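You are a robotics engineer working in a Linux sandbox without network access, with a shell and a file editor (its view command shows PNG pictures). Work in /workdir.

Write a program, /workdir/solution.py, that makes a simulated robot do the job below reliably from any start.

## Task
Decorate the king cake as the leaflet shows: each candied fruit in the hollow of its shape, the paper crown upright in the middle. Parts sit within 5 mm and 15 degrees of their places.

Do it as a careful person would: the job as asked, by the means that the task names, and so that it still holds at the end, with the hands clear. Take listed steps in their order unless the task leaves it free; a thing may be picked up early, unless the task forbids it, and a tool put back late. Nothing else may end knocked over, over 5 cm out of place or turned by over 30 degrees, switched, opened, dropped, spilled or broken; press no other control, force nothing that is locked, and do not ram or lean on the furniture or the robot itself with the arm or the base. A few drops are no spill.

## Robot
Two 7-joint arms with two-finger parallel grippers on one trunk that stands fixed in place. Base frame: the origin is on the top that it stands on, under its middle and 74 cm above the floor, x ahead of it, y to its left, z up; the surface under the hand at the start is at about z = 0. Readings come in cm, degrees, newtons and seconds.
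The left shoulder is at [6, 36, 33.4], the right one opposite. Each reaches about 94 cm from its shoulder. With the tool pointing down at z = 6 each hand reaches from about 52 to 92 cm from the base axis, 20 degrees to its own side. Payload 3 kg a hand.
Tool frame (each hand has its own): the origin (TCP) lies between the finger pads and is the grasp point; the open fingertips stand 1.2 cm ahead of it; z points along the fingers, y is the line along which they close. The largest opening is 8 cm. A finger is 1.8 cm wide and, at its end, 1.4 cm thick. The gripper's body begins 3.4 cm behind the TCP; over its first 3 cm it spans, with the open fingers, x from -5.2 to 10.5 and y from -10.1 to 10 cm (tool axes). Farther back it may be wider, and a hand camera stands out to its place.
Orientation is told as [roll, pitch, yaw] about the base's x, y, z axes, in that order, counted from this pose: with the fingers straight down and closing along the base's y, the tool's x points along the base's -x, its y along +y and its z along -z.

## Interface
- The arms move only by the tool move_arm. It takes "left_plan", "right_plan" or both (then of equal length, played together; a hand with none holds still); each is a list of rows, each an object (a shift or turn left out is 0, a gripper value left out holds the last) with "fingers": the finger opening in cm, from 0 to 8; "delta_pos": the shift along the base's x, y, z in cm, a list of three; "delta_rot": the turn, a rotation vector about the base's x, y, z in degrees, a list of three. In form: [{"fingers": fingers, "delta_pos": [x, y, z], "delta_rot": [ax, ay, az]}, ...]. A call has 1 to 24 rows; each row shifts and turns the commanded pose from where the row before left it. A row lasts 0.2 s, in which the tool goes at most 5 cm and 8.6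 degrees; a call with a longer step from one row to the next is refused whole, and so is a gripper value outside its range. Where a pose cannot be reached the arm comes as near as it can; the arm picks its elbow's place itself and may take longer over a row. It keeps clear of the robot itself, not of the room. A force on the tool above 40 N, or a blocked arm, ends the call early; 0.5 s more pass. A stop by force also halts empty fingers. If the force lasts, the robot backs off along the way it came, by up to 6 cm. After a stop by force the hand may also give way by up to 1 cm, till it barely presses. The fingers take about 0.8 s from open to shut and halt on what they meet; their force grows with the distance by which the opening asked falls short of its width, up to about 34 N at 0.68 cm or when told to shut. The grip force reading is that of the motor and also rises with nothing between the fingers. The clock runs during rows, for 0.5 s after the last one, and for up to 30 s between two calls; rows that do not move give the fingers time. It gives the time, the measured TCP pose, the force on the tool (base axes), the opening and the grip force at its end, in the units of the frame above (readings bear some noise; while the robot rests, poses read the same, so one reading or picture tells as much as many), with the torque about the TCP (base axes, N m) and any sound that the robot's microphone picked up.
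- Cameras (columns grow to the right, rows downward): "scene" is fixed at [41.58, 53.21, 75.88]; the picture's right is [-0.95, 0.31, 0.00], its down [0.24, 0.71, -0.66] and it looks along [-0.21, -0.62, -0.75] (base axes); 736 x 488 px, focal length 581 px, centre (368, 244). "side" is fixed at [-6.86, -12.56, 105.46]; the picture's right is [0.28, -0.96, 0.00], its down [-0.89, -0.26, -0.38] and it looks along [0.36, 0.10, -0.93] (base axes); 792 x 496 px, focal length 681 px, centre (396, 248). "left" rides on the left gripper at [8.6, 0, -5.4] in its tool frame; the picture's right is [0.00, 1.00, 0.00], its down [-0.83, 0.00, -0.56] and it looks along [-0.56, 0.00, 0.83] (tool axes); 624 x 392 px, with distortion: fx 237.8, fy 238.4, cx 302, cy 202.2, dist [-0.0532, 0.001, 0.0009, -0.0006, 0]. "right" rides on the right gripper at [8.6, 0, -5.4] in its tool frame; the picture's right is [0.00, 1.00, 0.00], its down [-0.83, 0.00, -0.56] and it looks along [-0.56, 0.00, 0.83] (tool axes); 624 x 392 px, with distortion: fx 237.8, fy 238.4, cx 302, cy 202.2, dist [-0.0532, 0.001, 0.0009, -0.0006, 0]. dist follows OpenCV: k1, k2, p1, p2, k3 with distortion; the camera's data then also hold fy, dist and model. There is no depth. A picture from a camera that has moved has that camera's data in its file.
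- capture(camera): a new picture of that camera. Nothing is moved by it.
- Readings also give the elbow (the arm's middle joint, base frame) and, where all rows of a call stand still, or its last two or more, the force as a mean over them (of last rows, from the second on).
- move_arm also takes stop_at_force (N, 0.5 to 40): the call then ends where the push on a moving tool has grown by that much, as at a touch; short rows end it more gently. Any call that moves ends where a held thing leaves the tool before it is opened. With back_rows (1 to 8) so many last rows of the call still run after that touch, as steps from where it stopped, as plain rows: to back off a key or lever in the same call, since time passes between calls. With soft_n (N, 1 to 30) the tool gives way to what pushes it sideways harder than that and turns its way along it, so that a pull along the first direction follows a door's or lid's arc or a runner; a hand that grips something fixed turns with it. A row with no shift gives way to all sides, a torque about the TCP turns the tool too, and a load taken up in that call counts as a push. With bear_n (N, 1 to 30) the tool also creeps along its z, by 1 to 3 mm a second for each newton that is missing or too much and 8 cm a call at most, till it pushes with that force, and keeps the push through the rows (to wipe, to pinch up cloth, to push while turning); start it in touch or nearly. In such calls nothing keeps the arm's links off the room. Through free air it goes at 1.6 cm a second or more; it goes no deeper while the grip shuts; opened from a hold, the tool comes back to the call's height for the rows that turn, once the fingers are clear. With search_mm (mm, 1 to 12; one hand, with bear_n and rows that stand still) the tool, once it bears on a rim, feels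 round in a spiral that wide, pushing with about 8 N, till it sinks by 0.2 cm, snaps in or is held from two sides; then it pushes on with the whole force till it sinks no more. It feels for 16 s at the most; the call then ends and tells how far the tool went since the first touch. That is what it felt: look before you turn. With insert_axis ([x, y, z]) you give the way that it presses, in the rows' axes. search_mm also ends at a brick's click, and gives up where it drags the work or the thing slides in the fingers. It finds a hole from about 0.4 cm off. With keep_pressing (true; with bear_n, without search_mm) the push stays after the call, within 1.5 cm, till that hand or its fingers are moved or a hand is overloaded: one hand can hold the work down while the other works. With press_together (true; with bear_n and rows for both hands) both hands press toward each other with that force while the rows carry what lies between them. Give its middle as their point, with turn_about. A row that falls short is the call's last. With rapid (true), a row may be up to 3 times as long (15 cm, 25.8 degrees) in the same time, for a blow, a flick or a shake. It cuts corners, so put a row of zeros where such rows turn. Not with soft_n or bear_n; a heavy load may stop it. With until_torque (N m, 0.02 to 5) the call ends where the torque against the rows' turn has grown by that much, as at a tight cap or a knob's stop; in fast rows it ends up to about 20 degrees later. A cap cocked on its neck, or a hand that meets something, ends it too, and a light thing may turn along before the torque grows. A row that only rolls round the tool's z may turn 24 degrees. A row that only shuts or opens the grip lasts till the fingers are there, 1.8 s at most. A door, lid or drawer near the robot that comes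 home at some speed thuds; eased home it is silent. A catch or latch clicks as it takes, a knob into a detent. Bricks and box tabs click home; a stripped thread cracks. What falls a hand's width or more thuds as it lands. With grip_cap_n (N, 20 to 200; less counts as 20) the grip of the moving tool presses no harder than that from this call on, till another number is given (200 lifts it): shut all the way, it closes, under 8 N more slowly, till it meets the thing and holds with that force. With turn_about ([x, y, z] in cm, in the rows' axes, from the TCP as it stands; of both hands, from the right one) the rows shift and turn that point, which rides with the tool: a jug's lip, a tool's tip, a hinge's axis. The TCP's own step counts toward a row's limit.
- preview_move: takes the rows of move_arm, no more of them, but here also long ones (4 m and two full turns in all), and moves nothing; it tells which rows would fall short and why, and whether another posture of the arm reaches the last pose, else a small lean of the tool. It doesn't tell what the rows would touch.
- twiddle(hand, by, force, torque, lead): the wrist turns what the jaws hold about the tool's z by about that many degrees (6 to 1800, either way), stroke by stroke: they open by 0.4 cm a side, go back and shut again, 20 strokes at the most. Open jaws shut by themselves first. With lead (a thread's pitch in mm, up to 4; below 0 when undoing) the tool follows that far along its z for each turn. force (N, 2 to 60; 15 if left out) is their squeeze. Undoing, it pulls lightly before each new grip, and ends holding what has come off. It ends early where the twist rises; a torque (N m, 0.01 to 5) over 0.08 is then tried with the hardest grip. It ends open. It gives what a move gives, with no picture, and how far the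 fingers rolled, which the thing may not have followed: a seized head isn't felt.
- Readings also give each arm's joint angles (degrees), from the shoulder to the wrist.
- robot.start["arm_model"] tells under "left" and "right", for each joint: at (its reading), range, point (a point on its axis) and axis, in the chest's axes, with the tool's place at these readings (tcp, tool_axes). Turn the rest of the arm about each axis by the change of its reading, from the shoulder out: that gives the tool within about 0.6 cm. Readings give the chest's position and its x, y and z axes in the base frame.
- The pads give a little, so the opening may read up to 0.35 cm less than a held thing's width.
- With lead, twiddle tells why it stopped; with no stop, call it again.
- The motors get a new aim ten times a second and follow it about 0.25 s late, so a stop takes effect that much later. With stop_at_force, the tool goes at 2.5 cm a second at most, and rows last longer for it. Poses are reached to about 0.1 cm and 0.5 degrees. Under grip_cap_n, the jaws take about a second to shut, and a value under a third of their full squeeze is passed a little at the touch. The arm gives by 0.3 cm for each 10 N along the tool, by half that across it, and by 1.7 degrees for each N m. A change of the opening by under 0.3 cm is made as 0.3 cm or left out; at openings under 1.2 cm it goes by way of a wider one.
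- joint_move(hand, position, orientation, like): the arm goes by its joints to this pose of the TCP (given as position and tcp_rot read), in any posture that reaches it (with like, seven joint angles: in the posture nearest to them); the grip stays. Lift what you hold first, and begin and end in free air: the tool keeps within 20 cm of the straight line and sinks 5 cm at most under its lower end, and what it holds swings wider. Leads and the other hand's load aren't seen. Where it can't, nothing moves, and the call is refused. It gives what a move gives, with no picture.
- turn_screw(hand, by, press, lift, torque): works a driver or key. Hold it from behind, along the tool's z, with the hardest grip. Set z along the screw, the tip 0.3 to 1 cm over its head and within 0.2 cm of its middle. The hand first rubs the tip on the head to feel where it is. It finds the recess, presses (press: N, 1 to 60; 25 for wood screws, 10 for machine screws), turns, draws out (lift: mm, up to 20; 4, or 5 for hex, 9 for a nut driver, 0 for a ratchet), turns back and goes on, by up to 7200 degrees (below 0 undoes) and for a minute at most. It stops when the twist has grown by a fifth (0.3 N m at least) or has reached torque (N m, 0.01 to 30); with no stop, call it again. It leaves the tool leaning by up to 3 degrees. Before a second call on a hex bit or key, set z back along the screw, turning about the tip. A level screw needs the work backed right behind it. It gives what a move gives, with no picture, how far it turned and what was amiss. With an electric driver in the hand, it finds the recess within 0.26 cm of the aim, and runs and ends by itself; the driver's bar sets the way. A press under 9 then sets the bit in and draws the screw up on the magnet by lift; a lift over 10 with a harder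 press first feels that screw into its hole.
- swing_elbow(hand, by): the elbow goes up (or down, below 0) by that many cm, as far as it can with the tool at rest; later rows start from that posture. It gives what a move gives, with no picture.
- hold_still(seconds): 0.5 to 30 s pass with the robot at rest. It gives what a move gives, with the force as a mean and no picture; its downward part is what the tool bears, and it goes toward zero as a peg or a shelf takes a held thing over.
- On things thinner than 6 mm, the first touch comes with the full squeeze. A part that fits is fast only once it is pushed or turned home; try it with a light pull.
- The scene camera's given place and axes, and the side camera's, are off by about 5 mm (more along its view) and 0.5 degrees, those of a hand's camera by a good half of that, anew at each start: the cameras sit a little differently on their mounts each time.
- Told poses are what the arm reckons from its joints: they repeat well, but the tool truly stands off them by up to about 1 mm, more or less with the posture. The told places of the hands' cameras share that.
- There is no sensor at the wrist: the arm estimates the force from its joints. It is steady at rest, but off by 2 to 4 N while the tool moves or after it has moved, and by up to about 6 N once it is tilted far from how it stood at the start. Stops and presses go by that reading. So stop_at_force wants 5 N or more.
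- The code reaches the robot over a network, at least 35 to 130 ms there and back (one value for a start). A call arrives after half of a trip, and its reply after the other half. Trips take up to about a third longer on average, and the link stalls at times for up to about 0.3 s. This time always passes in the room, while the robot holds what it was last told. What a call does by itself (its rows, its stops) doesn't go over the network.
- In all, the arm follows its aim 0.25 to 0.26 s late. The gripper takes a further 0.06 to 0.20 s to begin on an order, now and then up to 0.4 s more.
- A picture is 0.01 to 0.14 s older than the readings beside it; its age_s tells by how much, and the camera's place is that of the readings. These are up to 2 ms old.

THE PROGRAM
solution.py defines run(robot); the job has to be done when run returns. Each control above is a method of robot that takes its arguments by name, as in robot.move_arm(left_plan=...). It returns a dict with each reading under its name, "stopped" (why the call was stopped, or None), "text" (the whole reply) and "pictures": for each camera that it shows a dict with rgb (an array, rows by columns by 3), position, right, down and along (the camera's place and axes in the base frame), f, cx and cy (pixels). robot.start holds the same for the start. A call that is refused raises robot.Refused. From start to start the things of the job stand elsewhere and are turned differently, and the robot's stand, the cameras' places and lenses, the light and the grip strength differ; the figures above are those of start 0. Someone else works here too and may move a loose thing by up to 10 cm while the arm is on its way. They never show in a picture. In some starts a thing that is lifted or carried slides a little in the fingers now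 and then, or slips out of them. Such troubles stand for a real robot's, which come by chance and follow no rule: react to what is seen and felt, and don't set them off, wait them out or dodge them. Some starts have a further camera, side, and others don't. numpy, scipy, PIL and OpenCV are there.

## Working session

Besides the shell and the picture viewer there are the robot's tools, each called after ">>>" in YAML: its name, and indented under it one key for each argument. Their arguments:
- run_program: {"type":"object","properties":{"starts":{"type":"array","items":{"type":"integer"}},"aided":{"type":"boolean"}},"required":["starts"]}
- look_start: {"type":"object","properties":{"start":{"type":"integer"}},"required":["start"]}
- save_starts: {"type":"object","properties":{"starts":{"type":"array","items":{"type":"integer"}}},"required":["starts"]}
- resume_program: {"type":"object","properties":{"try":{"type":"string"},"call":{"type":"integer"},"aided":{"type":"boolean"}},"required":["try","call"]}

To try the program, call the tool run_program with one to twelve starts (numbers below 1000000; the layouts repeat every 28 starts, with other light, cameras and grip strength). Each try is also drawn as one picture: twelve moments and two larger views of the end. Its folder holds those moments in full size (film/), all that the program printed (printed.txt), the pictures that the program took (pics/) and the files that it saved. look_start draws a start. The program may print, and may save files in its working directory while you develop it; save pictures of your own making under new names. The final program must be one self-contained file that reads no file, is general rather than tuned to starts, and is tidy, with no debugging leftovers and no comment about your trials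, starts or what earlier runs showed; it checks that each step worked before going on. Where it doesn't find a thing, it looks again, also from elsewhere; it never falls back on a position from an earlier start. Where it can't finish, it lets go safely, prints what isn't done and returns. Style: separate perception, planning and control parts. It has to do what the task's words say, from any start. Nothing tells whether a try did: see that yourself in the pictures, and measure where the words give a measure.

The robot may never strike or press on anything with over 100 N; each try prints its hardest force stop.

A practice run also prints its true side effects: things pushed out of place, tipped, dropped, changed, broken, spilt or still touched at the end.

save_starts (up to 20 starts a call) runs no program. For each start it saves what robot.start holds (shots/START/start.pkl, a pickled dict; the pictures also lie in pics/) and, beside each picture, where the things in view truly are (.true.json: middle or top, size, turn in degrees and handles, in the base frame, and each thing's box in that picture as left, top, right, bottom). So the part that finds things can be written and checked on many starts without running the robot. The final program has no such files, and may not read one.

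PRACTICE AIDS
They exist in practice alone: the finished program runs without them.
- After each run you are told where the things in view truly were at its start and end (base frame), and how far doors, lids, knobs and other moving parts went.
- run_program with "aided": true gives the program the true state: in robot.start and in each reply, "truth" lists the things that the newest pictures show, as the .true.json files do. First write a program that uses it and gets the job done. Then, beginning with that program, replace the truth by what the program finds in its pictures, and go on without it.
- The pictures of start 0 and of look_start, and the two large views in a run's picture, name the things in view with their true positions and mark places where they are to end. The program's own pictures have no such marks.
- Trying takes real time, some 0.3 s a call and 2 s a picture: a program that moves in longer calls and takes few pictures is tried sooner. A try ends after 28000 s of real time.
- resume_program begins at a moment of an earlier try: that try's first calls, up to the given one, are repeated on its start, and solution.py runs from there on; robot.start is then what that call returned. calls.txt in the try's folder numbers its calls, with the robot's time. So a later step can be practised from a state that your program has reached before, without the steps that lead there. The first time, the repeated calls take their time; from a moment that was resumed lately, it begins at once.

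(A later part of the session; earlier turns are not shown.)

>>> run_program:
  starts: [199,213,214,219,200,201,202,203,204,205,206,207]
  aided: false

```text
start 199: the program ran to its end; ended at 444 s after 306 calls; force stops 0; side effects: none; picture: runs/038_start199/film.png
truly, at the start (base frame, cm): candied orange middle [19.8, 30.1, 1.2], turned 38.0 degrees; candied cherry middle [28.1, -26.6, 1.4], turned -11.0 degrees; candied pumpkin strip middle [27.5, 26.0, 1.1], turned 29.0 degrees; candied fig middle [39.2, -19.5, 1.8], turned -20.0 degrees; candied orange middle [33.8, -26.3, 1.2], turned 25.0 degrees; candied cherry middle [30.3, 34.1, 1.4], turned 40.0 degrees; candied pumpkin strip middle [27.5, -19.9, 1.1], turned 27.0 degrees; candied fig middle [21.6, 23.9, 1.8], turned 5.0 degrees; candied orange middle [32.7, 27.8, 1.2], turned 5.0 degrees; candied cherry middle [25.2, 31.9, 1.4], turned 19.0 degrees; candied pumpkin strip middle [39.7, -26.0, 1.1], turned -19.0 degrees; candied fig middle [33.5, -19.6, 1.8], turned 21.0 degrees; paper crown middle [9.2, -14.8, 2.0], turned -113.0 degrees; leaflet middle [61.4, -7.6, 13.3], turned -88.0 degrees; fruit dish middle [33.5, -22.9, 0.6], turned -86.0 degrees; fruit dish middle [26.2, 29.0, 0.6], turned -70.0 degrees
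truly, at the end (base frame, cm): candied orange middle [18.0, 31.2, 1.2], turned -49.0 degrees; candied cherry middle [40.9, -2.1, 5.8], turned 3.0 degrees; candied pumpkin strip middle [29.6, 9.1, 5.6], turned -60.0 degrees; candied fig middle [26.6, 6.1, 6.2], turned 10.0 degrees; candied orange middle [37.8, 9.0, 5.6], turned 60.0 degrees; candied cherry middle [33.6, 10.2, 5.8], turned 12.0 degrees; candied pumpkin strip middle [29.6, -5.1, 5.6], turned 61.0 degrees; candied fig middle [40.8, 6.1, 6.2], turned 20.0 degrees; candied orange middle [37.8, -5.0, 5.6], turned -62.0 degrees; candied cherry middle [26.6, -2.2, 5.8], turned -10.0 degrees; candied pumpkin strip middle [41.9, 2.0, 5.6], turned 0.0 degrees; candied fig middle [33.7, -6.3, 6.2], turned 22.0 degrees; paper crown middle [33.7, 1.8, 2.4], turned -120.0 degrees; cinnamon shaker middle [34.7, 55.5, 4.1], turned -90.0 degrees; leaflet middle [57.1, 79.0, 13.3], turned -90.0 degrees; silver sieve middle [34.2, 65.0, 1.2], turned -90.0 degrees
Trying again: the left hand has lost its part.
Trying again: the left hand has no place to look from.
No hand can bring the orange to its place now.
Trying again: the pumpkin strip is not where it was.
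Trying again: the left hand has no place to look from.
No hand can bring the orange to its place now.
Trying again: the left hand has no place to look from.
No hand can bring the orange to its place now.
Not done: 1 x orange.

start 213: the program ran to its end; ended at 500 s after 348 calls; force stops 0; side effects: rei fig3 broken; picture: runs/038_start213/film.png
truly, at the start (base frame, cm): candied orange middle [16.8, 24.7, 1.2], turned 22.0 degrees; candied cherry middle [29.6, -30.6, 1.4], turned -14.0 degrees; candied pumpkin strip middle [23.1, 18.7, 1.1], turned 13.0 degrees; candied fig middle [41.1, -24.2, 1.8], turned -24.0 degrees; candied orange middle [35.3, -30.7, 1.2], turned 21.0 degrees; candied cherry middle [27.9, 25.7, 1.4], turned 24.0 degrees; candied pumpkin strip middle [29.4, -23.9, 1.1], turned 24.0 degrees; candied fig middle [16.8, 18.3, 1.8], turned -11.0 degrees; candied orange middle [28.6, 19.0, 1.2], turned -11.0 degrees; candied cherry middle [22.4, 25.0, 1.4], turned 3.0 degrees; candied pumpkin strip middle [41.2, -30.6, 1.1], turned -22.0 degrees; candied fig middle [35.4, -23.9, 1.8], turned 17.0 degrees; paper crown middle [49.6, -41.7, 2.0], turned -176.0 degrees; leaflet middle [62.0, 1.4, 13.3], turned -88.0 degrees; fruit dish middle [35.2, -27.3, 0.6], turned -89.0 degrees; king cake middle [33.7, -3.0, 2.8], turned -90.0 degrees
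truly, at the end (base frame, cm): candied orange middle [37.8, -10.2, 5.6], turned 124.0 degrees; candied cherry middle [26.6, -7.0, 5.8], turned 0.0 degrees; candied pumpkin strip middle [29.6, 4.1, 5.6], turned -60.0 degrees; candied fig middle [26.6, 1.1, 6.2], turned 21.0 degrees; candied orange middle [37.9, 4.1, 5.6], turned 62.0 degrees; candied cherry middle [40.8, -7.1, 5.8], turned -22.0 degrees; candied pumpkin strip middle [29.6, -10.1, 5.6], turned 60.0 degrees; candied fig middle [40.9, 0.9, 6.2], turned -27.0 degrees; candied orange middle [25.6, -3.0, 5.6], turned 1.0 degrees; candied cherry middle [33.7, 5.1, 5.8], turned -43.0 degrees; candied pumpkin strip middle [41.9, -3.0, 5.6], turned 0.0 degrees; candied fig middle [33.8, -11.2, 6.2], turned -28.0 degrees; paper crown middle [33.4, -2.7, 2.4], turned -119.0 degrees; cinnamon shaker middle [34.7, 50.5, 4.1], turned -90.0 degrees; leaflet middle [57.1, 74.0, 13.3], turned -90.0 degrees; silver sieve middle [34.2, 60.0, 1.2], turned -90.0 degrees
Trying again: the left hand did not get there: it fell short.
Trying again: the left hand did not get there: it fell short.
Trying again: the left hand did not get there: it fell short.
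The cake is decorated.

start 214: the program ran to its end; ended at 578 s after 359 calls; force stops 0; side effects: none; picture: runs/038_start214/film.png
truly, at the start (base frame, cm): candied orange middle [21.6, 33.6, 1.2], turned 17.0 degrees; candied cherry middle [25.8, -21.1, 1.4], turned -25.0 degrees; candied pumpkin strip middle [27.4, 27.1, 1.1], turned 9.0 degrees; candied fig middle [38.3, -17.1, 1.8], turned -35.0 degrees; candied orange middle [31.4, -22.3, 1.2], turned 10.0 degrees; candied cherry middle [32.8, 33.7, 1.4], turned 19.0 degrees; candied pumpkin strip middle [26.9, -14.5, 1.1], turned 13.0 degrees; candied fig middle [21.1, 27.2, 1.8], turned -15.0 degrees; candied orange middle [32.9, 27.0, 1.2], turned -16.0 degrees; candied cherry middle [27.2, 33.5, 1.4], turned -2.0 degrees; candied pumpkin strip middle [37.1, -23.4, 1.1], turned -34.0 degrees; candied fig middle [32.8, -15.7, 1.8], turned 6.0 degrees; paper crown middle [24.2, -39.5, 2.0], turned -84.0 degrees; fruit dish middle [27.2, 30.3, 0.6], turned -90.0 degrees; leaflet middle [57.8, -0.4, 13.3], turned -89.0 degrees; king cake middle [28.7, 7.0, 2.8], turned -90.0 degrees
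truly, at the end (base frame, cm): candied orange middle [20.4, 6.9, 5.6], turned -1.0 degrees; candied cherry middle [35.8, 2.8, 5.8], turned -9.0 degrees; candied pumpkin strip middle [24.5, 14.1, 5.6], turned -60.0 degrees; candied fig middle [35.8, 11.1, 6.2], turned -19.0 degrees; candied orange middle [32.9, 14.1, 5.6], turned 60.0 degrees; candied cherry middle [21.6, 2.9, 5.8], turned -43.0 degrees; candied pumpkin strip middle [24.6, -0.1, 5.6], turned 60.0 degrees; candied fig middle [21.6, 11.0, 6.2], turned 19.0 degrees; candied orange middle [32.8, 0.1, 5.6], turned -65.0 degrees; candied cherry middle [28.6, 15.2, 5.8], turned -47.0 degrees; candied pumpkin strip middle [36.9, 6.9, 5.6], turned 1.0 degrees; candied fig middle [28.8, -1.3, 6.2], turned 22.0 degrees; paper crown middle [28.7, 7.0, 2.4], turned -165.0 degrees; cinnamon shaker middle [29.7, 60.5, 4.1], turned -90.0 degrees; leaflet middle [52.1, 84.0, 13.3], turned -90.0 degrees; silver sieve middle [29.2, 70.0, 1.2], turned -90.0 degrees
Trying again: the left hand did not get there: it fell short.
Trying again: the left hand did not get there: it fell short.
Trying again: the left hand did not get there: it fell short.
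The cake is decorated.

start 219: the program ran to its end; ended at 439 s after 303 calls; force stops 0; side effects: none; picture: runs/038_start219/film.png
truly, at the start (base frame, cm): candied orange middle [22.0, 32.3, 1.2], turned -13.0 degrees; candied cherry middle [27.6, -33.6, 1.4], turned -3.0 degrees; candied pumpkin strip middle [23.8, 23.7, 1.1], turned -21.0 degrees; candied fig middle [37.7, -25.1, 1.8], turned -13.0 degrees; candied orange middle [33.3, -32.6, 1.2], turned 33.0 degrees; candied cherry middle [31.7, 26.8, 1.4], turned -10.0 degrees; candied pumpkin strip middle [26.1, -27.1, 1.1], turned 35.0 degrees; candied fig middle [18.4, 26.9, 1.8], turned -45.0 degrees; candied orange middle [28.4, 20.9, 1.2], turned -46.0 degrees; candied cherry middle [26.8, 29.3, 1.4], turned -31.0 degrees; candied pumpkin strip middle [39.0, -31.5, 1.1], turned -11.0 degrees; candied fig middle [32.0, -26.0, 1.8], turned 28.0 degrees; paper crown middle [3.1, -12.6, 2.0], turned -156.0 degrees; leaflet middle [57.4, 5.8, 13.3], turned -93.0 degrees; fruit dish middle [32.4, -29.3, 0.6], turned -78.0 degrees; fruit dish middle [25.2, 26.6, 0.6], turned -120.0 degrees
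truly, at the end (base frame, cm): candied orange middle [20.5, -3.1, 5.6], turned 1.0 degrees; candied cherry middle [35.8, -7.1, 5.8], turned 22.0 degrees; candied pumpkin strip middle [24.6, 4.0, 5.6], turned -59.0 degrees; candied fig middle [28.7, -11.4, 6.2], turned 3.0 degrees; candied orange middle [32.8, 4.1, 5.6], turned 59.0 degrees; candied cherry middle [21.8, -7.3, 5.8], turned -56.0 degrees; candied pumpkin strip middle [36.8, -3.0, 5.6], turned 1.0 degrees; candied fig middle [21.6, 1.0, 6.2], turned -74.0 degrees; candied orange middle [32.9, -10.2, 5.6], turned -63.0 degrees; candied cherry middle [28.6, 5.2, 5.8], turned -59.0 degrees; candied pumpkin strip middle [24.7, -10.1, 5.6], turned 60.0 degrees; candied fig middle [35.8, 1.1, 6.2], turned 43.0 degrees; paper crown middle [28.6, -3.0, 2.4], turned 85.0 degrees; cinnamon shaker middle [29.7, 50.5, 4.1], turned -90.0 degrees; silver sieve middle [29.2, 60.0, 1.2], turned -90.0 degrees; leaflet middle [52.1, 74.0, 13.3], turned -90.0 degrees
The cake is decorated.

start 200: the program ran to its end; ended at 372 s after 286 calls; force stops 0; side effects: none; picture: runs/038_start200/film.png
truly, at the start (base frame, cm): candied orange middle [28.9, 34.2, 1.2], turned 0.0 degrees; candied cherry middle [30.1, -25.0, 1.4], turned -19.0 degrees; candied pumpkin strip middle [32.5, 26.2, 1.1], turned -9.0 degrees; candied fig middle [42.2, -19.6, 1.8], turned -29.0 degrees; candied orange middle [35.8, -25.6, 1.2], turned 16.0 degrees; candied cherry middle [39.6, 30.9, 1.4], turned 2.0 degrees; candied pumpkin strip middle [30.5, -18.2, 1.1], turned 19.0 degrees; candied fig middle [26.6, 28.2, 1.8], turned -33.0 degrees; candied orange middle [37.7, 24.5, 1.2], turned -33.0 degrees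; candied cherry middle [34.3, 32.3, 1.4], turned -19.0 degrees; candied pumpkin strip middle [41.6, -26.1, 1.1], turned -28.0 degrees; candied fig middle [36.5, -18.8, 1.8], turned 12.0 degrees; paper crown middle [35.8, -38.7, 2.0], turned -174.0 degrees; leaflet middle [62.2, 3.0, 13.3], turned -89.0 degrees; fruit dish middle [36.0, -22.2, 0.6], turned -95.0 degrees; fruit dish middle [33.3, 29.3, 0.6], turned -108.0 degrees
truly, at the end (base frame, cm): candied orange middle [25.5, 1.9, 5.6], turned -2.0 degrees; candied cherry middle [40.9, -2.0, 5.8], turned -5.0 degrees; candied pumpkin strip middle [29.6, 9.0, 5.6], turned -59.0 degrees; candied fig middle [33.8, -6.3, 6.2], turned 3.0 degrees; candied orange middle [37.7, 9.0, 5.6], turned 68.0 degrees; candied cherry middle [26.7, -2.2, 5.8], turned -57.0 degrees; candied pumpkin strip middle [29.7, -5.1, 5.6], turned 60.0 degrees; candied fig middle [26.6, 6.1, 6.2], turned -48.0 degrees; candied orange middle [37.9, -5.2, 5.6], turned -62.0 degrees; candied cherry middle [33.8, 10.1, 5.8], turned -46.0 degrees; candied pumpkin strip middle [41.9, 2.0, 5.6], turned 0.0 degrees; candied fig middle [40.7, 6.2, 6.2], turned 27.0 degrees; paper crown middle [33.6, 1.8, 2.4], turned -119.0 degrees; cinnamon shaker middle [34.7, 55.5, 4.1], turned -90.0 degrees; leaflet middle [57.0, 79.0, 13.3], turned -90.0 degrees; silver sieve middle [34.2, 65.0, 1.2], turned -90.0 degrees
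The cake is decorated.

start 201: the program ran to its end; ended at 470 s after 350 calls; force stops 0; side effects: none; picture: runs/038_start201/film.png
truly, at the start (base frame, cm): candied orange middle [22.2, 30.5, 1.2], turned 20.0 degrees; candied cherry middle [19.2, -28.6, 1.4], turned -14.0 degrees; candied pumpkin strip middle [28.3, 24.3, 1.1], turned 12.0 degrees; candied fig middle [30.8, -22.2, 1.8], turned -24.0 degrees; candied orange middle [25.0, -28.6, 1.2], turned 21.0 degrees; candied cherry middle [33.4, 31.2, 1.4], turned 23.0 degrees; candied pumpkin strip middle [19.0, -21.8, 1.1], turned 24.0 degrees; candied fig middle [22.1, 24.1, 1.8], turned -12.0 degrees; candied orange middle [33.8, 24.5, 1.2], turned -13.0 degrees; candied cherry middle [27.8, 30.7, 1.4], turned 2.0 degrees; candied pumpkin strip middle [30.8, -28.6, 1.1], turned -23.0 degrees; candied fig middle [25.1, -21.9, 1.8], turned 17.0 degrees; paper crown middle [43.4, -27.0, 2.0], turned 2.0 degrees; leaflet middle [61.5, -2.2, 13.3], turned -95.0 degrees; king cake middle [33.7, 2.0, 2.8], turned -90.0 degrees; fruit dish middle [28.0, 27.5, 0.6], turned -87.0 degrees
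truly, at the end (base frame, cm): candied orange middle [25.5, 2.0, 5.6], turned 0.0 degrees; candied cherry middle [26.6, -2.1, 5.8], turned 15.0 degrees; candied pumpkin strip middle [29.6, 9.1, 5.6], turned -60.0 degrees; candied fig middle [33.9, -6.2, 6.2], turned -24.0 degrees; candied orange middle [37.7, 9.1, 5.6], turned 62.0 degrees; candied cherry middle [40.7, -2.0, 5.8], turned -8.0 degrees; candied pumpkin strip middle [29.6, -5.2, 5.6], turned 60.0 degrees; candied fig middle [26.6, 6.1, 6.2], turned -27.0 degrees; candied orange middle [37.8, -5.0, 5.6], turned -60.0 degrees; candied cherry middle [33.7, 10.2, 5.8], turned -29.0 degrees; candied pumpkin strip middle [41.9, 2.0, 5.6], turned 0.0 degrees; candied fig middle [40.8, 6.1, 6.2], turned -29.0 degrees; paper crown middle [33.7, 1.8, 2.4], turned 45.0 degrees; cinnamon shaker middle [34.7, 55.5, 4.1], turned -90.0 degrees; silver sieve middle [34.2, 65.0, 1.2], turned -90.0 degrees; brown cap middle [25.2, 56.0, 0.8], turned 90.0 degrees
Trying again: the orange is not where it was.
The cake is decorated.

start 202: the program ran to its end; ended at 420 s after 313 calls; force stops 0; side effects: none; picture: runs/038_start202/film.png
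truly, at the start (base frame, cm): candied orange middle [25.7, 39.8, 1.2], turned 17.0 degrees; candied cherry middle [32.0, -22.6, 1.4], turned -4.0 degrees; candied pumpkin strip middle [31.5, 33.3, 1.1], turned 8.0 degrees; candied fig middle [42.2, -14.3, 1.8], turned -14.0 degrees; candied orange middle [37.7, -21.7, 1.2], turned 32.0 degrees; candied cherry middle [36.9, 39.9, 1.4], turned 19.0 degrees; candied pumpkin strip middle [30.6, -16.1, 1.1], turned 34.0 degrees; candied fig middle [25.2, 33.4, 1.8], turned -16.0 degrees; candied orange middle [36.9, 33.2, 1.2], turned -16.0 degrees; candied cherry middle [31.3, 39.6, 1.4], turned -2.0 degrees; candied pumpkin strip middle [43.4, -20.7, 1.1], turned -12.0 degrees; candied fig middle [36.5, -15.0, 1.8], turned 27.0 degrees; paper crown middle [30.2, -35.7, 2.0], turned 32.0 degrees; leaflet middle [61.6, 5.5, 13.3], turned -91.0 degrees; fruit dish middle [36.9, -18.4, 0.6], turned -79.0 degrees; king cake middle [33.7, 7.0, 2.8], turned -90.0 degrees
truly, at the end (base frame, cm): candied orange middle [25.5, 6.9, 5.6], turned -1.0 degrees; candied cherry middle [40.8, 2.9, 5.8], turned 43.0 degrees; candied pumpkin strip middle [29.6, 14.0, 5.6], turned -60.0 degrees; candied fig middle [26.5, 10.9, 6.2], turned 21.0 degrees; candied orange middle [37.7, 14.0, 5.6], turned 60.0 degrees; candied cherry middle [26.6, 2.9, 5.8], turned -57.0 degrees; candied pumpkin strip middle [29.5, -0.1, 5.6], turned -120.0 degrees; candied fig middle [40.8, 11.1, 6.2], turned -15.0 degrees; candied orange middle [37.9, -0.2, 5.6], turned -65.0 degrees; candied cherry middle [33.7, 15.1, 5.8], turned -45.0 degrees; candied pumpkin strip middle [41.9, 7.1, 5.6], turned 0.0 degrees; candied fig middle [33.8, -1.2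, 6.2], turned 43.0 degrees; paper crown middle [33.7, 6.9, 2.4], turned 75.0 degrees; cinnamon shaker middle [34.7, 60.5, 4.1], turned -90.0 degrees; silver sieve middle [34.2, 70.0, 1.2], turned -90.0 degrees; leaflet middle [57.1, 84.0, 13.3], turned -90.0 degrees
Trying again: the orange is not where it was.
The cake is decorated.

start 203: the program ran to its end; ended at 360 s after 274 calls; force stops 0; side effects: none; picture: runs/038_start203/film.png
truly, at the start (base frame, cm): candied orange middle [28.1, 35.7, 1.2], turned -13.0 degrees; candied cherry middle [18.3, -26.0, 1.4], turned -24.0 degrees; candied pumpkin strip middle [29.9, 27.2, 1.1], turned -21.0 degrees; candied fig middle [30.7, -21.7, 1.8], turned -34.0 degrees; candied orange middle [23.9, -27.1, 1.2], turned 11.0 degrees; candied cherry middle [37.9, 30.2, 1.4], turned -10.0 degrees; candied pumpkin strip middle [19.3, -19.3, 1.1], turned 14.0 degrees; candied fig middle [24.5, 30.4, 1.8], turned -45.0 degrees; candied orange middle [34.6, 24.4, 1.2], turned -45.0 degrees; candied cherry middle [32.9, 32.8, 1.4], turned -31.0 degrees; candied pumpkin strip middle [29.6, -28.1, 1.1], turned -33.0 degrees; candied fig middle [25.2, -20.4, 1.8], turned 7.0 degrees; paper crown middle [35.3, -48.9, 2.0], turned -150.0 degrees; leaflet middle [59.8, 6.5, 13.3], turned -93.0 degrees; king cake middle [33.7, 2.0, 2.8], turned -90.0 degrees; fruit dish middle [31.3, 30.1, 0.6], turned -120.0 degrees
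truly, at the end (base frame, cm): candied orange middle [37.8, -5.1, 5.6], turned -60.0 degrees; candied cherry middle [26.7, -2.2, 5.8], turned -10.0 degrees; candied pumpkin strip middle [29.5, 9.1, 5.6], turned -60.0 degrees; candied fig middle [40.8, 6.1, 6.2], turned -18.0 degrees; candied orange middle [25.4, 1.9, 5.6], turned 0.0 degrees; candied cherry middle [40.7, -2.1, 5.8], turned -39.0 degrees; candied pumpkin strip middle [41.9, 2.0, 5.6], turned 0.0 degrees; candied fig middle [26.6, 6.0, 6.2], turned -90.0 degrees; candied orange middle [37.8, 9.1, 5.6], turned -120.0 degrees; candied cherry middle [33.8, 10.1, 5.8], turned -61.0 degrees; candied pumpkin strip middle [29.6, -5.1, 5.6], turned 60.0 degrees; candied fig middle [33.8, -6.3, 6.2], turned 22.0 degrees; paper crown middle [33.7, 2.0, 2.4], turned -135.0 degrees; cinnamon shaker middle [34.7, 55.5, 4.1], turned -90.0 degrees; leaflet middle [57.0, 79.0, 13.3], turned -90.0 degrees; silver sieve middle [34.2, 65.0, 1.2], turned -90.0 degrees
The cake is decorated.

start 204: the program ran to its end; ended at 363 s after 277 calls; force stops 0; side effects: none; picture: runs/038_start204/film.png
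truly, at the start (base frame, cm): candied orange middle [28.1, 34.2, 1.2], turned 9.0 degrees; candied cherry middle [28.3, -27.7, 1.4], turned -13.0 degrees; candied pumpkin strip middle [33.0, 27.0, 1.1], turned 1.0 degrees; candied fig middle [39.6, -21.0, 1.8], turned -22.0 degrees; candied orange middle [34.0, -27.6, 1.2], turned 23.0 degrees; candied cherry middle [39.2, 32.8, 1.4], turned 11.0 degrees; candied pumpkin strip middle [27.9, -21.0, 1.1], turned 26.0 degrees; candied fig middle [26.8, 28.0, 1.8], turned -23.0 degrees; candied orange middle [38.4, 26.1, 1.2], turned -24.0 degrees; candied cherry middle [33.7, 33.3, 1.4], turned -9.0 degrees; candied pumpkin strip middle [39.8, -27.4, 1.1], turned -21.0 degrees; candied fig middle [33.9, -20.8, 1.8], turned 19.0 degrees; paper crown middle [36.6, -43.2, 2.0], turned 173.0 degrees; leaflet middle [61.5, 4.6, 13.3], turned -96.0 degrees; fruit dish middle [33.7, -24.2, 0.6], turned -88.0 degrees
truly, at the end (base frame, cm): candied orange middle [25.5, 1.9, 5.6], turned 0.0 degrees; candied cherry middle [40.8, -2.0, 5.8], turned 15.0 degrees; candied pumpkin strip middle [29.6, 9.0, 5.6], turned -60.0 degrees; candied fig middle [33.8, -6.2, 6.2], turned 9.0 degrees; candied orange middle [37.7, 9.1, 5.6], turned 60.0 degrees; candied cherry middle [26.6, -2.2, 5.8], turned -47.0 degrees; candied pumpkin strip middle [29.6, -5.1, 5.6], turned 60.0 degrees; candied fig middle [26.5, 6.1, 6.2], turned -53.0 degrees; candied orange middle [37.8, -5.2, 5.6], turned -59.0 degrees; candied cherry middle [33.7, 10.1, 5.8], turned -41.0 degrees; candied pumpkin strip middle [41.9, 2.0, 5.6], turned 0.0 degrees; candied fig middle [40.7, 6.1, 6.2], turned 49.0 degrees; paper crown middle [33.5, 1.9, 2.4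], turned -133.0 degrees; cinnamon shaker middle [34.7, 55.5, 4.1], turned -90.0 degrees; leaflet middle [57.1, 79.0, 13.3], turned -90.0 degrees; silver sieve middle [34.2, 65.0, 1.2], turned -90.0 degrees
The cake is decorated.

start 205: the program ran to its end; ended at 352 s after 280 calls; force stops 0; side effects: none; picture: runs/038_start205/film.png
truly, at the start (base frame, cm): candied orange middle [28.4, -7.9, 1.2], turned 9.0 degrees; candied cherry middle [26.7, -71.6, 1.4], turned 3.0 degrees; candied pumpkin strip middle [33.3, -15.1, 1.1], turned 1.0 degrees; candied fig middle [35.8, -62.1, 1.8], turned -7.0 degrees; candied orange middle [32.2, -70.0, 1.2], turned 38.0 degrees; candied cherry middle [39.5, -9.3, 1.4], turned 12.0 degrees; candied pumpkin strip middle [24.5, -65.2, 1.1], turned 41.0 degrees; candied fig middle [27.1, -14.2, 1.8], turned -23.0 degrees; candied orange middle [38.7, -16.0, 1.2], turned -23.0 degrees; candied cherry middle [34.0, -8.8, 1.4], turned -9.0 degrees; candied pumpkin strip middle [37.8, -68.3, 1.1], turned -5.0 degrees; candied fig middle [30.3, -63.5, 1.8], turned 34.0 degrees; paper crown middle [14.9, -84.7, 2.0], turned 12.0 degrees; king cake middle [33.7, -38.0, 2.8], turned -90.0 degrees; fruit dish middle [31.0, -66.8, 0.6], turned -73.0 degrees; leaflet middle [60.4, -33.7, 13.3], turned -93.0 degrees
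truly, at the end (base frame, cm): candied orange middle [25.6, -38.0, 5.6], turned -1.0 degrees; candied cherry middle [26.7, -42.1, 5.8], turned 49.0 degrees; candied pumpkin strip middle [29.6, -45.1, 5.6], turned 60.0 degrees; candied fig middle [26.6, -34.0, 6.2], turned 39.0 degrees; candied orange middle [37.8, -45.1, 5.6], turned 120.0 degrees; candied cherry middle [33.7, -29.8, 5.8], turned -4.0 degrees; candied pumpkin strip middle [29.6, -30.8, 5.6], turned 120.0 degrees; candied fig middle [40.8, -33.9, 6.2], turned -23.0 degrees; candied orange middle [37.7, -30.9, 5.6], turned -118.0 degrees; candied cherry middle [40.8, -42.0, 5.8], turned -68.0 degrees; candied pumpkin strip middle [41.9, -37.9, 5.6], turned 0.0 degrees; candied fig middle [33.9, -46.2, 6.2], turned 79.0 degrees; paper crown middle [33.6, -38.0, 2.4], turned -28.0 degrees; leaflet middle [57.1, 39.0, 13.3], turned -90.0 degrees; silver sieve middle [34.2, 25.0, 1.2], turned -90.0 degrees; cinnamon shaker middle [34.7, 15.5, 4.1], turned -90.0 degrees
The cake is decorated.

start 206: the program ran to its end; ended at 387 s after 293 calls; force stops 0; side effects: none; picture: runs/038_start206/film.png
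truly, at the start (base frame, cm): candied orange middle [32.8, 31.9, 1.2], turned 7.0 degrees; candied cherry middle [20.5, -27.5, 1.4], turned -23.0 degrees; candied pumpkin strip middle [37.4, 24.5, 1.1], turned -2.0 degrees; candied fig middle [32.8, -22.8, 1.8], turned -32.0 degrees; candied orange middle [26.1, -28.4, 1.2], turned 13.0 degrees; candied cherry middle [43.9, 30.0, 1.4], turned 9.0 degrees; candied pumpkin strip middle [21.3, -20.8, 1.1], turned 16.0 degrees; candied fig middle [31.3, 25.7, 1.8], turned -25.0 degrees; candied orange middle [42.8, 23.4, 1.2], turned -26.0 degrees; candied cherry middle [38.4, 30.8, 1.4], turned -12.0 degrees; candied pumpkin strip middle [31.9, -29.2, 1.1], turned -31.0 degrees; candied fig middle [27.2, -21.7, 1.8], turned 9.0 degrees; paper crown middle [26.0, -43.9, 2.0], turned -10.0 degrees; leaflet middle [61.8, 1.2, 13.3], turned -92.0 degrees; fruit dish middle [37.8, 27.7, 0.6], turned -101.0 degrees; king cake middle [33.7, 2.0, 2.8], turned -90.0 degrees
truly, at the end (base frame, cm): candied orange middle [25.5, 1.9, 5.6], turned -1.0 degrees; candied cherry middle [26.6, -2.2, 5.8], turned 8.0 degrees; candied pumpkin strip middle [29.5, 9.1, 5.6], turned -60.0 degrees; candied fig middle [40.7, 6.1, 6.2], turned -32.0 degrees; candied orange middle [37.8, 9.1, 5.6], turned 61.0 degrees; candied cherry middle [40.8, -2.1, 5.8], turned -34.0 degrees; candied pumpkin strip middle [41.8, 2.0, 5.6], turned 0.0 degrees; candied fig middle [26.6, 6.0, 6.2], turned -56.0 degrees; candied orange middle [37.8, -5.2, 5.6], turned -60.0 degrees; candied cherry middle [33.6, 10.2, 5.8], turned -43.0 degrees; candied pumpkin strip middle [29.6, -5.2, 5.6], turned 60.0 degrees; candied fig middle [33.7, -6.2, 6.2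], turned 24.0 degrees; paper crown middle [33.7, 1.9, 2.4], turned 29.0 degrees; cinnamon shaker middle [34.7, 55.5, 4.1], turned -90.0 degrees; leaflet middle [57.1, 79.0, 13.3], turned -90.0 degrees; silver sieve middle [34.2, 65.0, 1.2], turned -90.0 degrees
Trying again: the orange is not where it was.
The cake is decorated.

start 207: the program ran to its end; ended at 391 s after 320 calls; force stops 0; side effects: none; picture: runs/038_start207/film.png
truly, at the start (base frame, cm): candied orange middle [30.3, -9.8, 1.2], turned 45.0 degrees; candied cherry middle [16.6, -65.7, 1.4], turned -38.0 degrees; candied pumpkin strip middle [38.5, -12.8, 1.1], turned 37.0 degrees; candied fig middle [29.8, -64.6, 1.8], turned -48.0 degrees; candied orange middle [21.9, -68.1, 1.2], turned -3.0 degrees; candied cherry middle [40.1, -4.4, 1.4], turned 48.0 degrees; candied pumpkin strip middle [19.2, -59.5, 1.1], turned 0.0 degrees; candied fig middle [32.9, -15.7, 1.8], turned 13.0 degrees; candied orange middle [43.4, -10.3, 1.2], turned 13.0 degrees; candied cherry middle [35.3, -7.3, 1.4], turned 27.0 degrees; candied pumpkin strip middle [27.2, -70.5, 1.1], turned -47.0 degrees; candied fig middle [24.7, -62.0, 1.8], turned -7.0 degrees; paper crown middle [54.8, -73.2, 2.0], turned 37.0 degrees; fruit dish middle [23.1, -65.0, 0.6], turned -114.0 degrees; fruit dish middle [36.8, -10.1, 0.6], turned -62.0 degrees; cinnamon shaker middle [34.7, 15.5, 4.1], turned -90.0 degrees
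truly, at the end (base frame, cm): candied orange middle [37.7, -30.8, 5.6], turned 59.0 degrees; candied cherry middle [26.6, -42.1, 5.8], turned 23.0 degrees; candied pumpkin strip middle [41.9, -38.0, 5.6], turned 0.0 degrees; candied fig middle [40.8, -33.9, 6.2], turned 11.0 degrees; candied orange middle [25.5, -38.1, 5.6], turned 0.0 degrees; candied cherry middle [40.8, -42.2, 5.8], turned -13.0 degrees; candied pumpkin strip middle [29.6, -45.2, 5.6], turned 60.0 degrees; candied fig middle [26.5, -34.0, 6.2], turned -17.0 degrees; candied orange middle [37.9, -45.1, 5.6], turned -59.0 degrees; candied cherry middle [33.7, -29.8, 5.8], turned 44.0 degrees; candied pumpkin strip middle [29.6, -31.0, 5.6], turned -60.0 degrees; candied fig middle [33.6, -46.2, 6.2], turned 51.0 degrees; paper crown middle [33.8, -38.0, 2.4], turned 75.0 degrees; leaflet middle [57.1, 39.0, 13.3], turned -90.0 degrees; silver sieve middle [34.2, 25.0, 1.2], turned -90.0 degrees; cinnamon shaker middle [34.7, 15.5, 4.1], turned -90.0 degrees
Trying again: the orange is not where it was.
Trying again: there is no room for the fingers at the orange.
The cake is decorated.
```

```bash
cd /workdir && ls runs/038_start213 && head -c 1500 runs/038_start213/calls.txt && echo ... && grep -n -i "short\|refus\|stop" runs/038_start213/calls.txt | grep -v stop_at_force | head -20; cat dev/hooks.py
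```

```text
calls.txt
film
film.png
pics
printed.txt
solution.py
1 1.2 s move_arm
2 1.3 s capture
3 2.8 s move_arm
4 2.9 s capture
5 6.5 s joint_move
6 9.3 s joint_move
7 9.4 s capture
8 9.5 s capture
9 9.7 s capture
10 9.8 s capture
11 13.5 s joint_move
12 13.6 s capture
13 16.2 s joint_move
14 16.3 s capture
15 21.7 s joint_move
16 21.8 s capture
17 28.5 s joint_move
18 28.6 s capture
19 32.9 s joint_move
20 35.9 s joint_move
21 36.0 s capture
22 41.3 s joint_move
23 41.4 s capture
24 48.0 s joint_move
25 48.1 s capture
26 50.8 s joint_move
27 53.5 s joint_move
28 53.7 s capture
29 56.5 s joint_move
30 59.3 s joint_move
31 59.4 s capture
32 64.6 s move_arm
33 66.0 s joint_move
34 66.1 s capture
35 68.1 s move_arm
36 68.2 s capture
37 71.4 s move_arm
38 71.5 s capture
39 72.5 s move_arm
40 74.1 s move_arm
41 74.3 s capture
42 76.5 s joint_move
43 76.6 s capture
44 77.9 s move_arm
45 78.0 s capture
46 79.3 s move_arm
47 80.3 s move_arm
48 81.5 s move_arm
49 81.6 s capture
50 85.4 s joint_move
51 86.8 s move_arm
52 88.2 s joint_move
53 90.4 s joint_move
54 90.5 s capture
55 92.9 s move_arm
56 93.0 s capture
57 97.5 s move_arm
58 97.6 s capture
59 99.3 s move_arm
60 100.9 s move_arm
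61 101.0 s capture
62 102.5 s joint_move
63 102.7 s capture
64 103.9 s move_arm
65 104.0 s capture
66 105.3 s move_arm
67 106.3 s move_arm
68 107.5 s move_arm
69 107.7 s capture
70 116.4 s move_arm
71 118.6 s joint_move
72 120.7 s joint_move
73 122.7 s joint_move
74 123.9 s move_arm
75 125.7 s move_arm
76 134.0 s move_arm
77 136.2 s joint_move
78 138.9 s joint_mo...


# ---------------- development hooks (never part of the final program) ----------------
import pickle, sys, time, traceback
np.set_printoptions(precision=2, suppress=True, linewidth=200)
KINDS = {'candied orange': ORANGE, 'candied cherry': CHERRY, 'candied fig': FIG, 'candied pumpkin strip': STRIP, 'paper crown': CROWN}

class Logged:
    def __init__(s, robot):
        s.r = robot; s.start = robot.start; s.Refused = robot.Refused; s.n = 0; s.log = []; s.last = robot.start; s.truth = robot.start.get('truth'); s.notes = []
    def __getattr__(s, name):
        def call(**kw):
            stack = [f.name for f in traceback.extract_stack()[:-1] if not f.name.startswith(('<', '_'))]
            s.n += 1
            try: r = getattr(s.r, name)(**kw)
            except s.Refused as e:
                s.log.append(dict(n=s.n, name=name, kw=kw, stack=stack, refused=str(e))); raise
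            if name != 'capture': s.last = r
            else: s.truth = r.get('truth')
            e = dict(n=s.n, name=name, kw=kw, stack=stack, truth=r.get('truth'), read={k: v for k, v in s.last.items() if k not in ('pictures', 'truth', 'arm_model')})
            if name == 'capture': e['cam'] = {k: v for k, v in r['pictures'][kw['camera']].items() if k != 'rgb'}
            e['scene'] = _snap(); s.log.append(e)
            return r
        return call

def true_part(t):
    c = np.array(t['centre'], float); k = KINDS[t['name']]
    return Part(k, c - k.height / 2 * UP, turn_z(np.radians(t['yaw'])))

def _traced(cls, name, show):
    plain = getattr(cls, name)
    def f(self, *a, **k):
        r = plain(self, *a, **k); show(self, r, *a); return r
    setattr(cls, name, f)
def note(*a, **k): LOG.notes.append((LOG.n, ' '.join(str(x) for x in a)))
_print = print
def print(*a, **k): note(*a); _print(f'#{LOG.n}', *a, **k)
_traced(Job, 'choose_transfer', lambda j, t, k: note('no transfer' if t is None else f"{t.part.kind.name[:6]}{'' if t.seat in j.scene.seats else '>spot'} {t.pick.hold.hand[0]}{t.pick.hold.lean_degrees:+d}{'E' * t.pick.hold.by_ends} c{t.cost:.0f} {t.part.foot[:2]}"))
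_traced(Hands, 'grip_gently', lambda h, r, hand, k, w: note(f"grip {h.opening(hand)} {h.squeeze(hand)}N"))
def _placed(j, r, hand, seat, reach, watch):
    p = j.scene.parts[-1]; note('off', p.middle - seat.middle, round(np.degrees(p.misfit(seat)[1])))
_traced(Job, 'set_down', _placed)
_traced(Job, 'examine', lambda j, r, p: print('examined', p.kind.name, p in j.scene.parts, *[np.round(x, 2) for x in min(p.misfit(s) for s in j.scene.seats)]))
def _held(e, r, view, pose, load):
    if r is not load: note('held', None if r is None else r.middle - load.middle)
_traced(Perception, 'measure_held', _held)
def _survey(j, r):
    s = j.scene; note('cake', s.cake.xy, round(np.degrees(s.cake.yaw), 1), 'dishes', len(s.dishes), 'leaflet', len(s.leaflets), 'edges', np.array([s.far_edge, s.right_edge, s.left_edge]) - s.cake.xy[[0, 1, 1]], 'parts', len(s.parts), j.planner.working_hands)
_traced(Job, 'survey', _survey)
def _snap():
    s = JOB.scene
    return dict(parts=[(p.kind.name, p.foot.copy(), p.rot.copy(), p.doubt) for p in s.parts], cake=s.cake and (s.cake.xy.copy(), s.cake.yaw), dishes=[(d.xy, d.yaw) for d in s.dishes], leaflets=[(d.xy, d.yaw) for d in s.leaflets],
                edges=(s.far_edge, s.right_edge, s.left_edge), casts={k: [np.median(v, 0)] * len(v) for k, v in JOB.eyes.casts.items() if v}, corr={k: v.copy() for k, v in JOB.eyes.corrections.items()}, loads={h: (p.kind.name, p.foot.copy(), p.rot.copy()) for h, p in JOB.loads.items()})

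def run(robot):
    global LOG, JOB
    LOG = Logged(robot); t0 = time.process_time()
    JOB = Job(LOG)
    try: JOB.run()
    except Exception: traceback.print_exc(file=sys.stdout)
    finally:
        print('pics', sum(e['name'] == 'capture' for e in LOG.log), 'cpu', round(time.process_time() - t0), 'sim', LOG.last['time_s'])
        pickle.dump(dict(log=LOG.log, notes=LOG.notes, end=_snap(), start={k: v for k, v in robot.start.items() if k != 'pictures'}), open('log.pkl', 'wb'))
```

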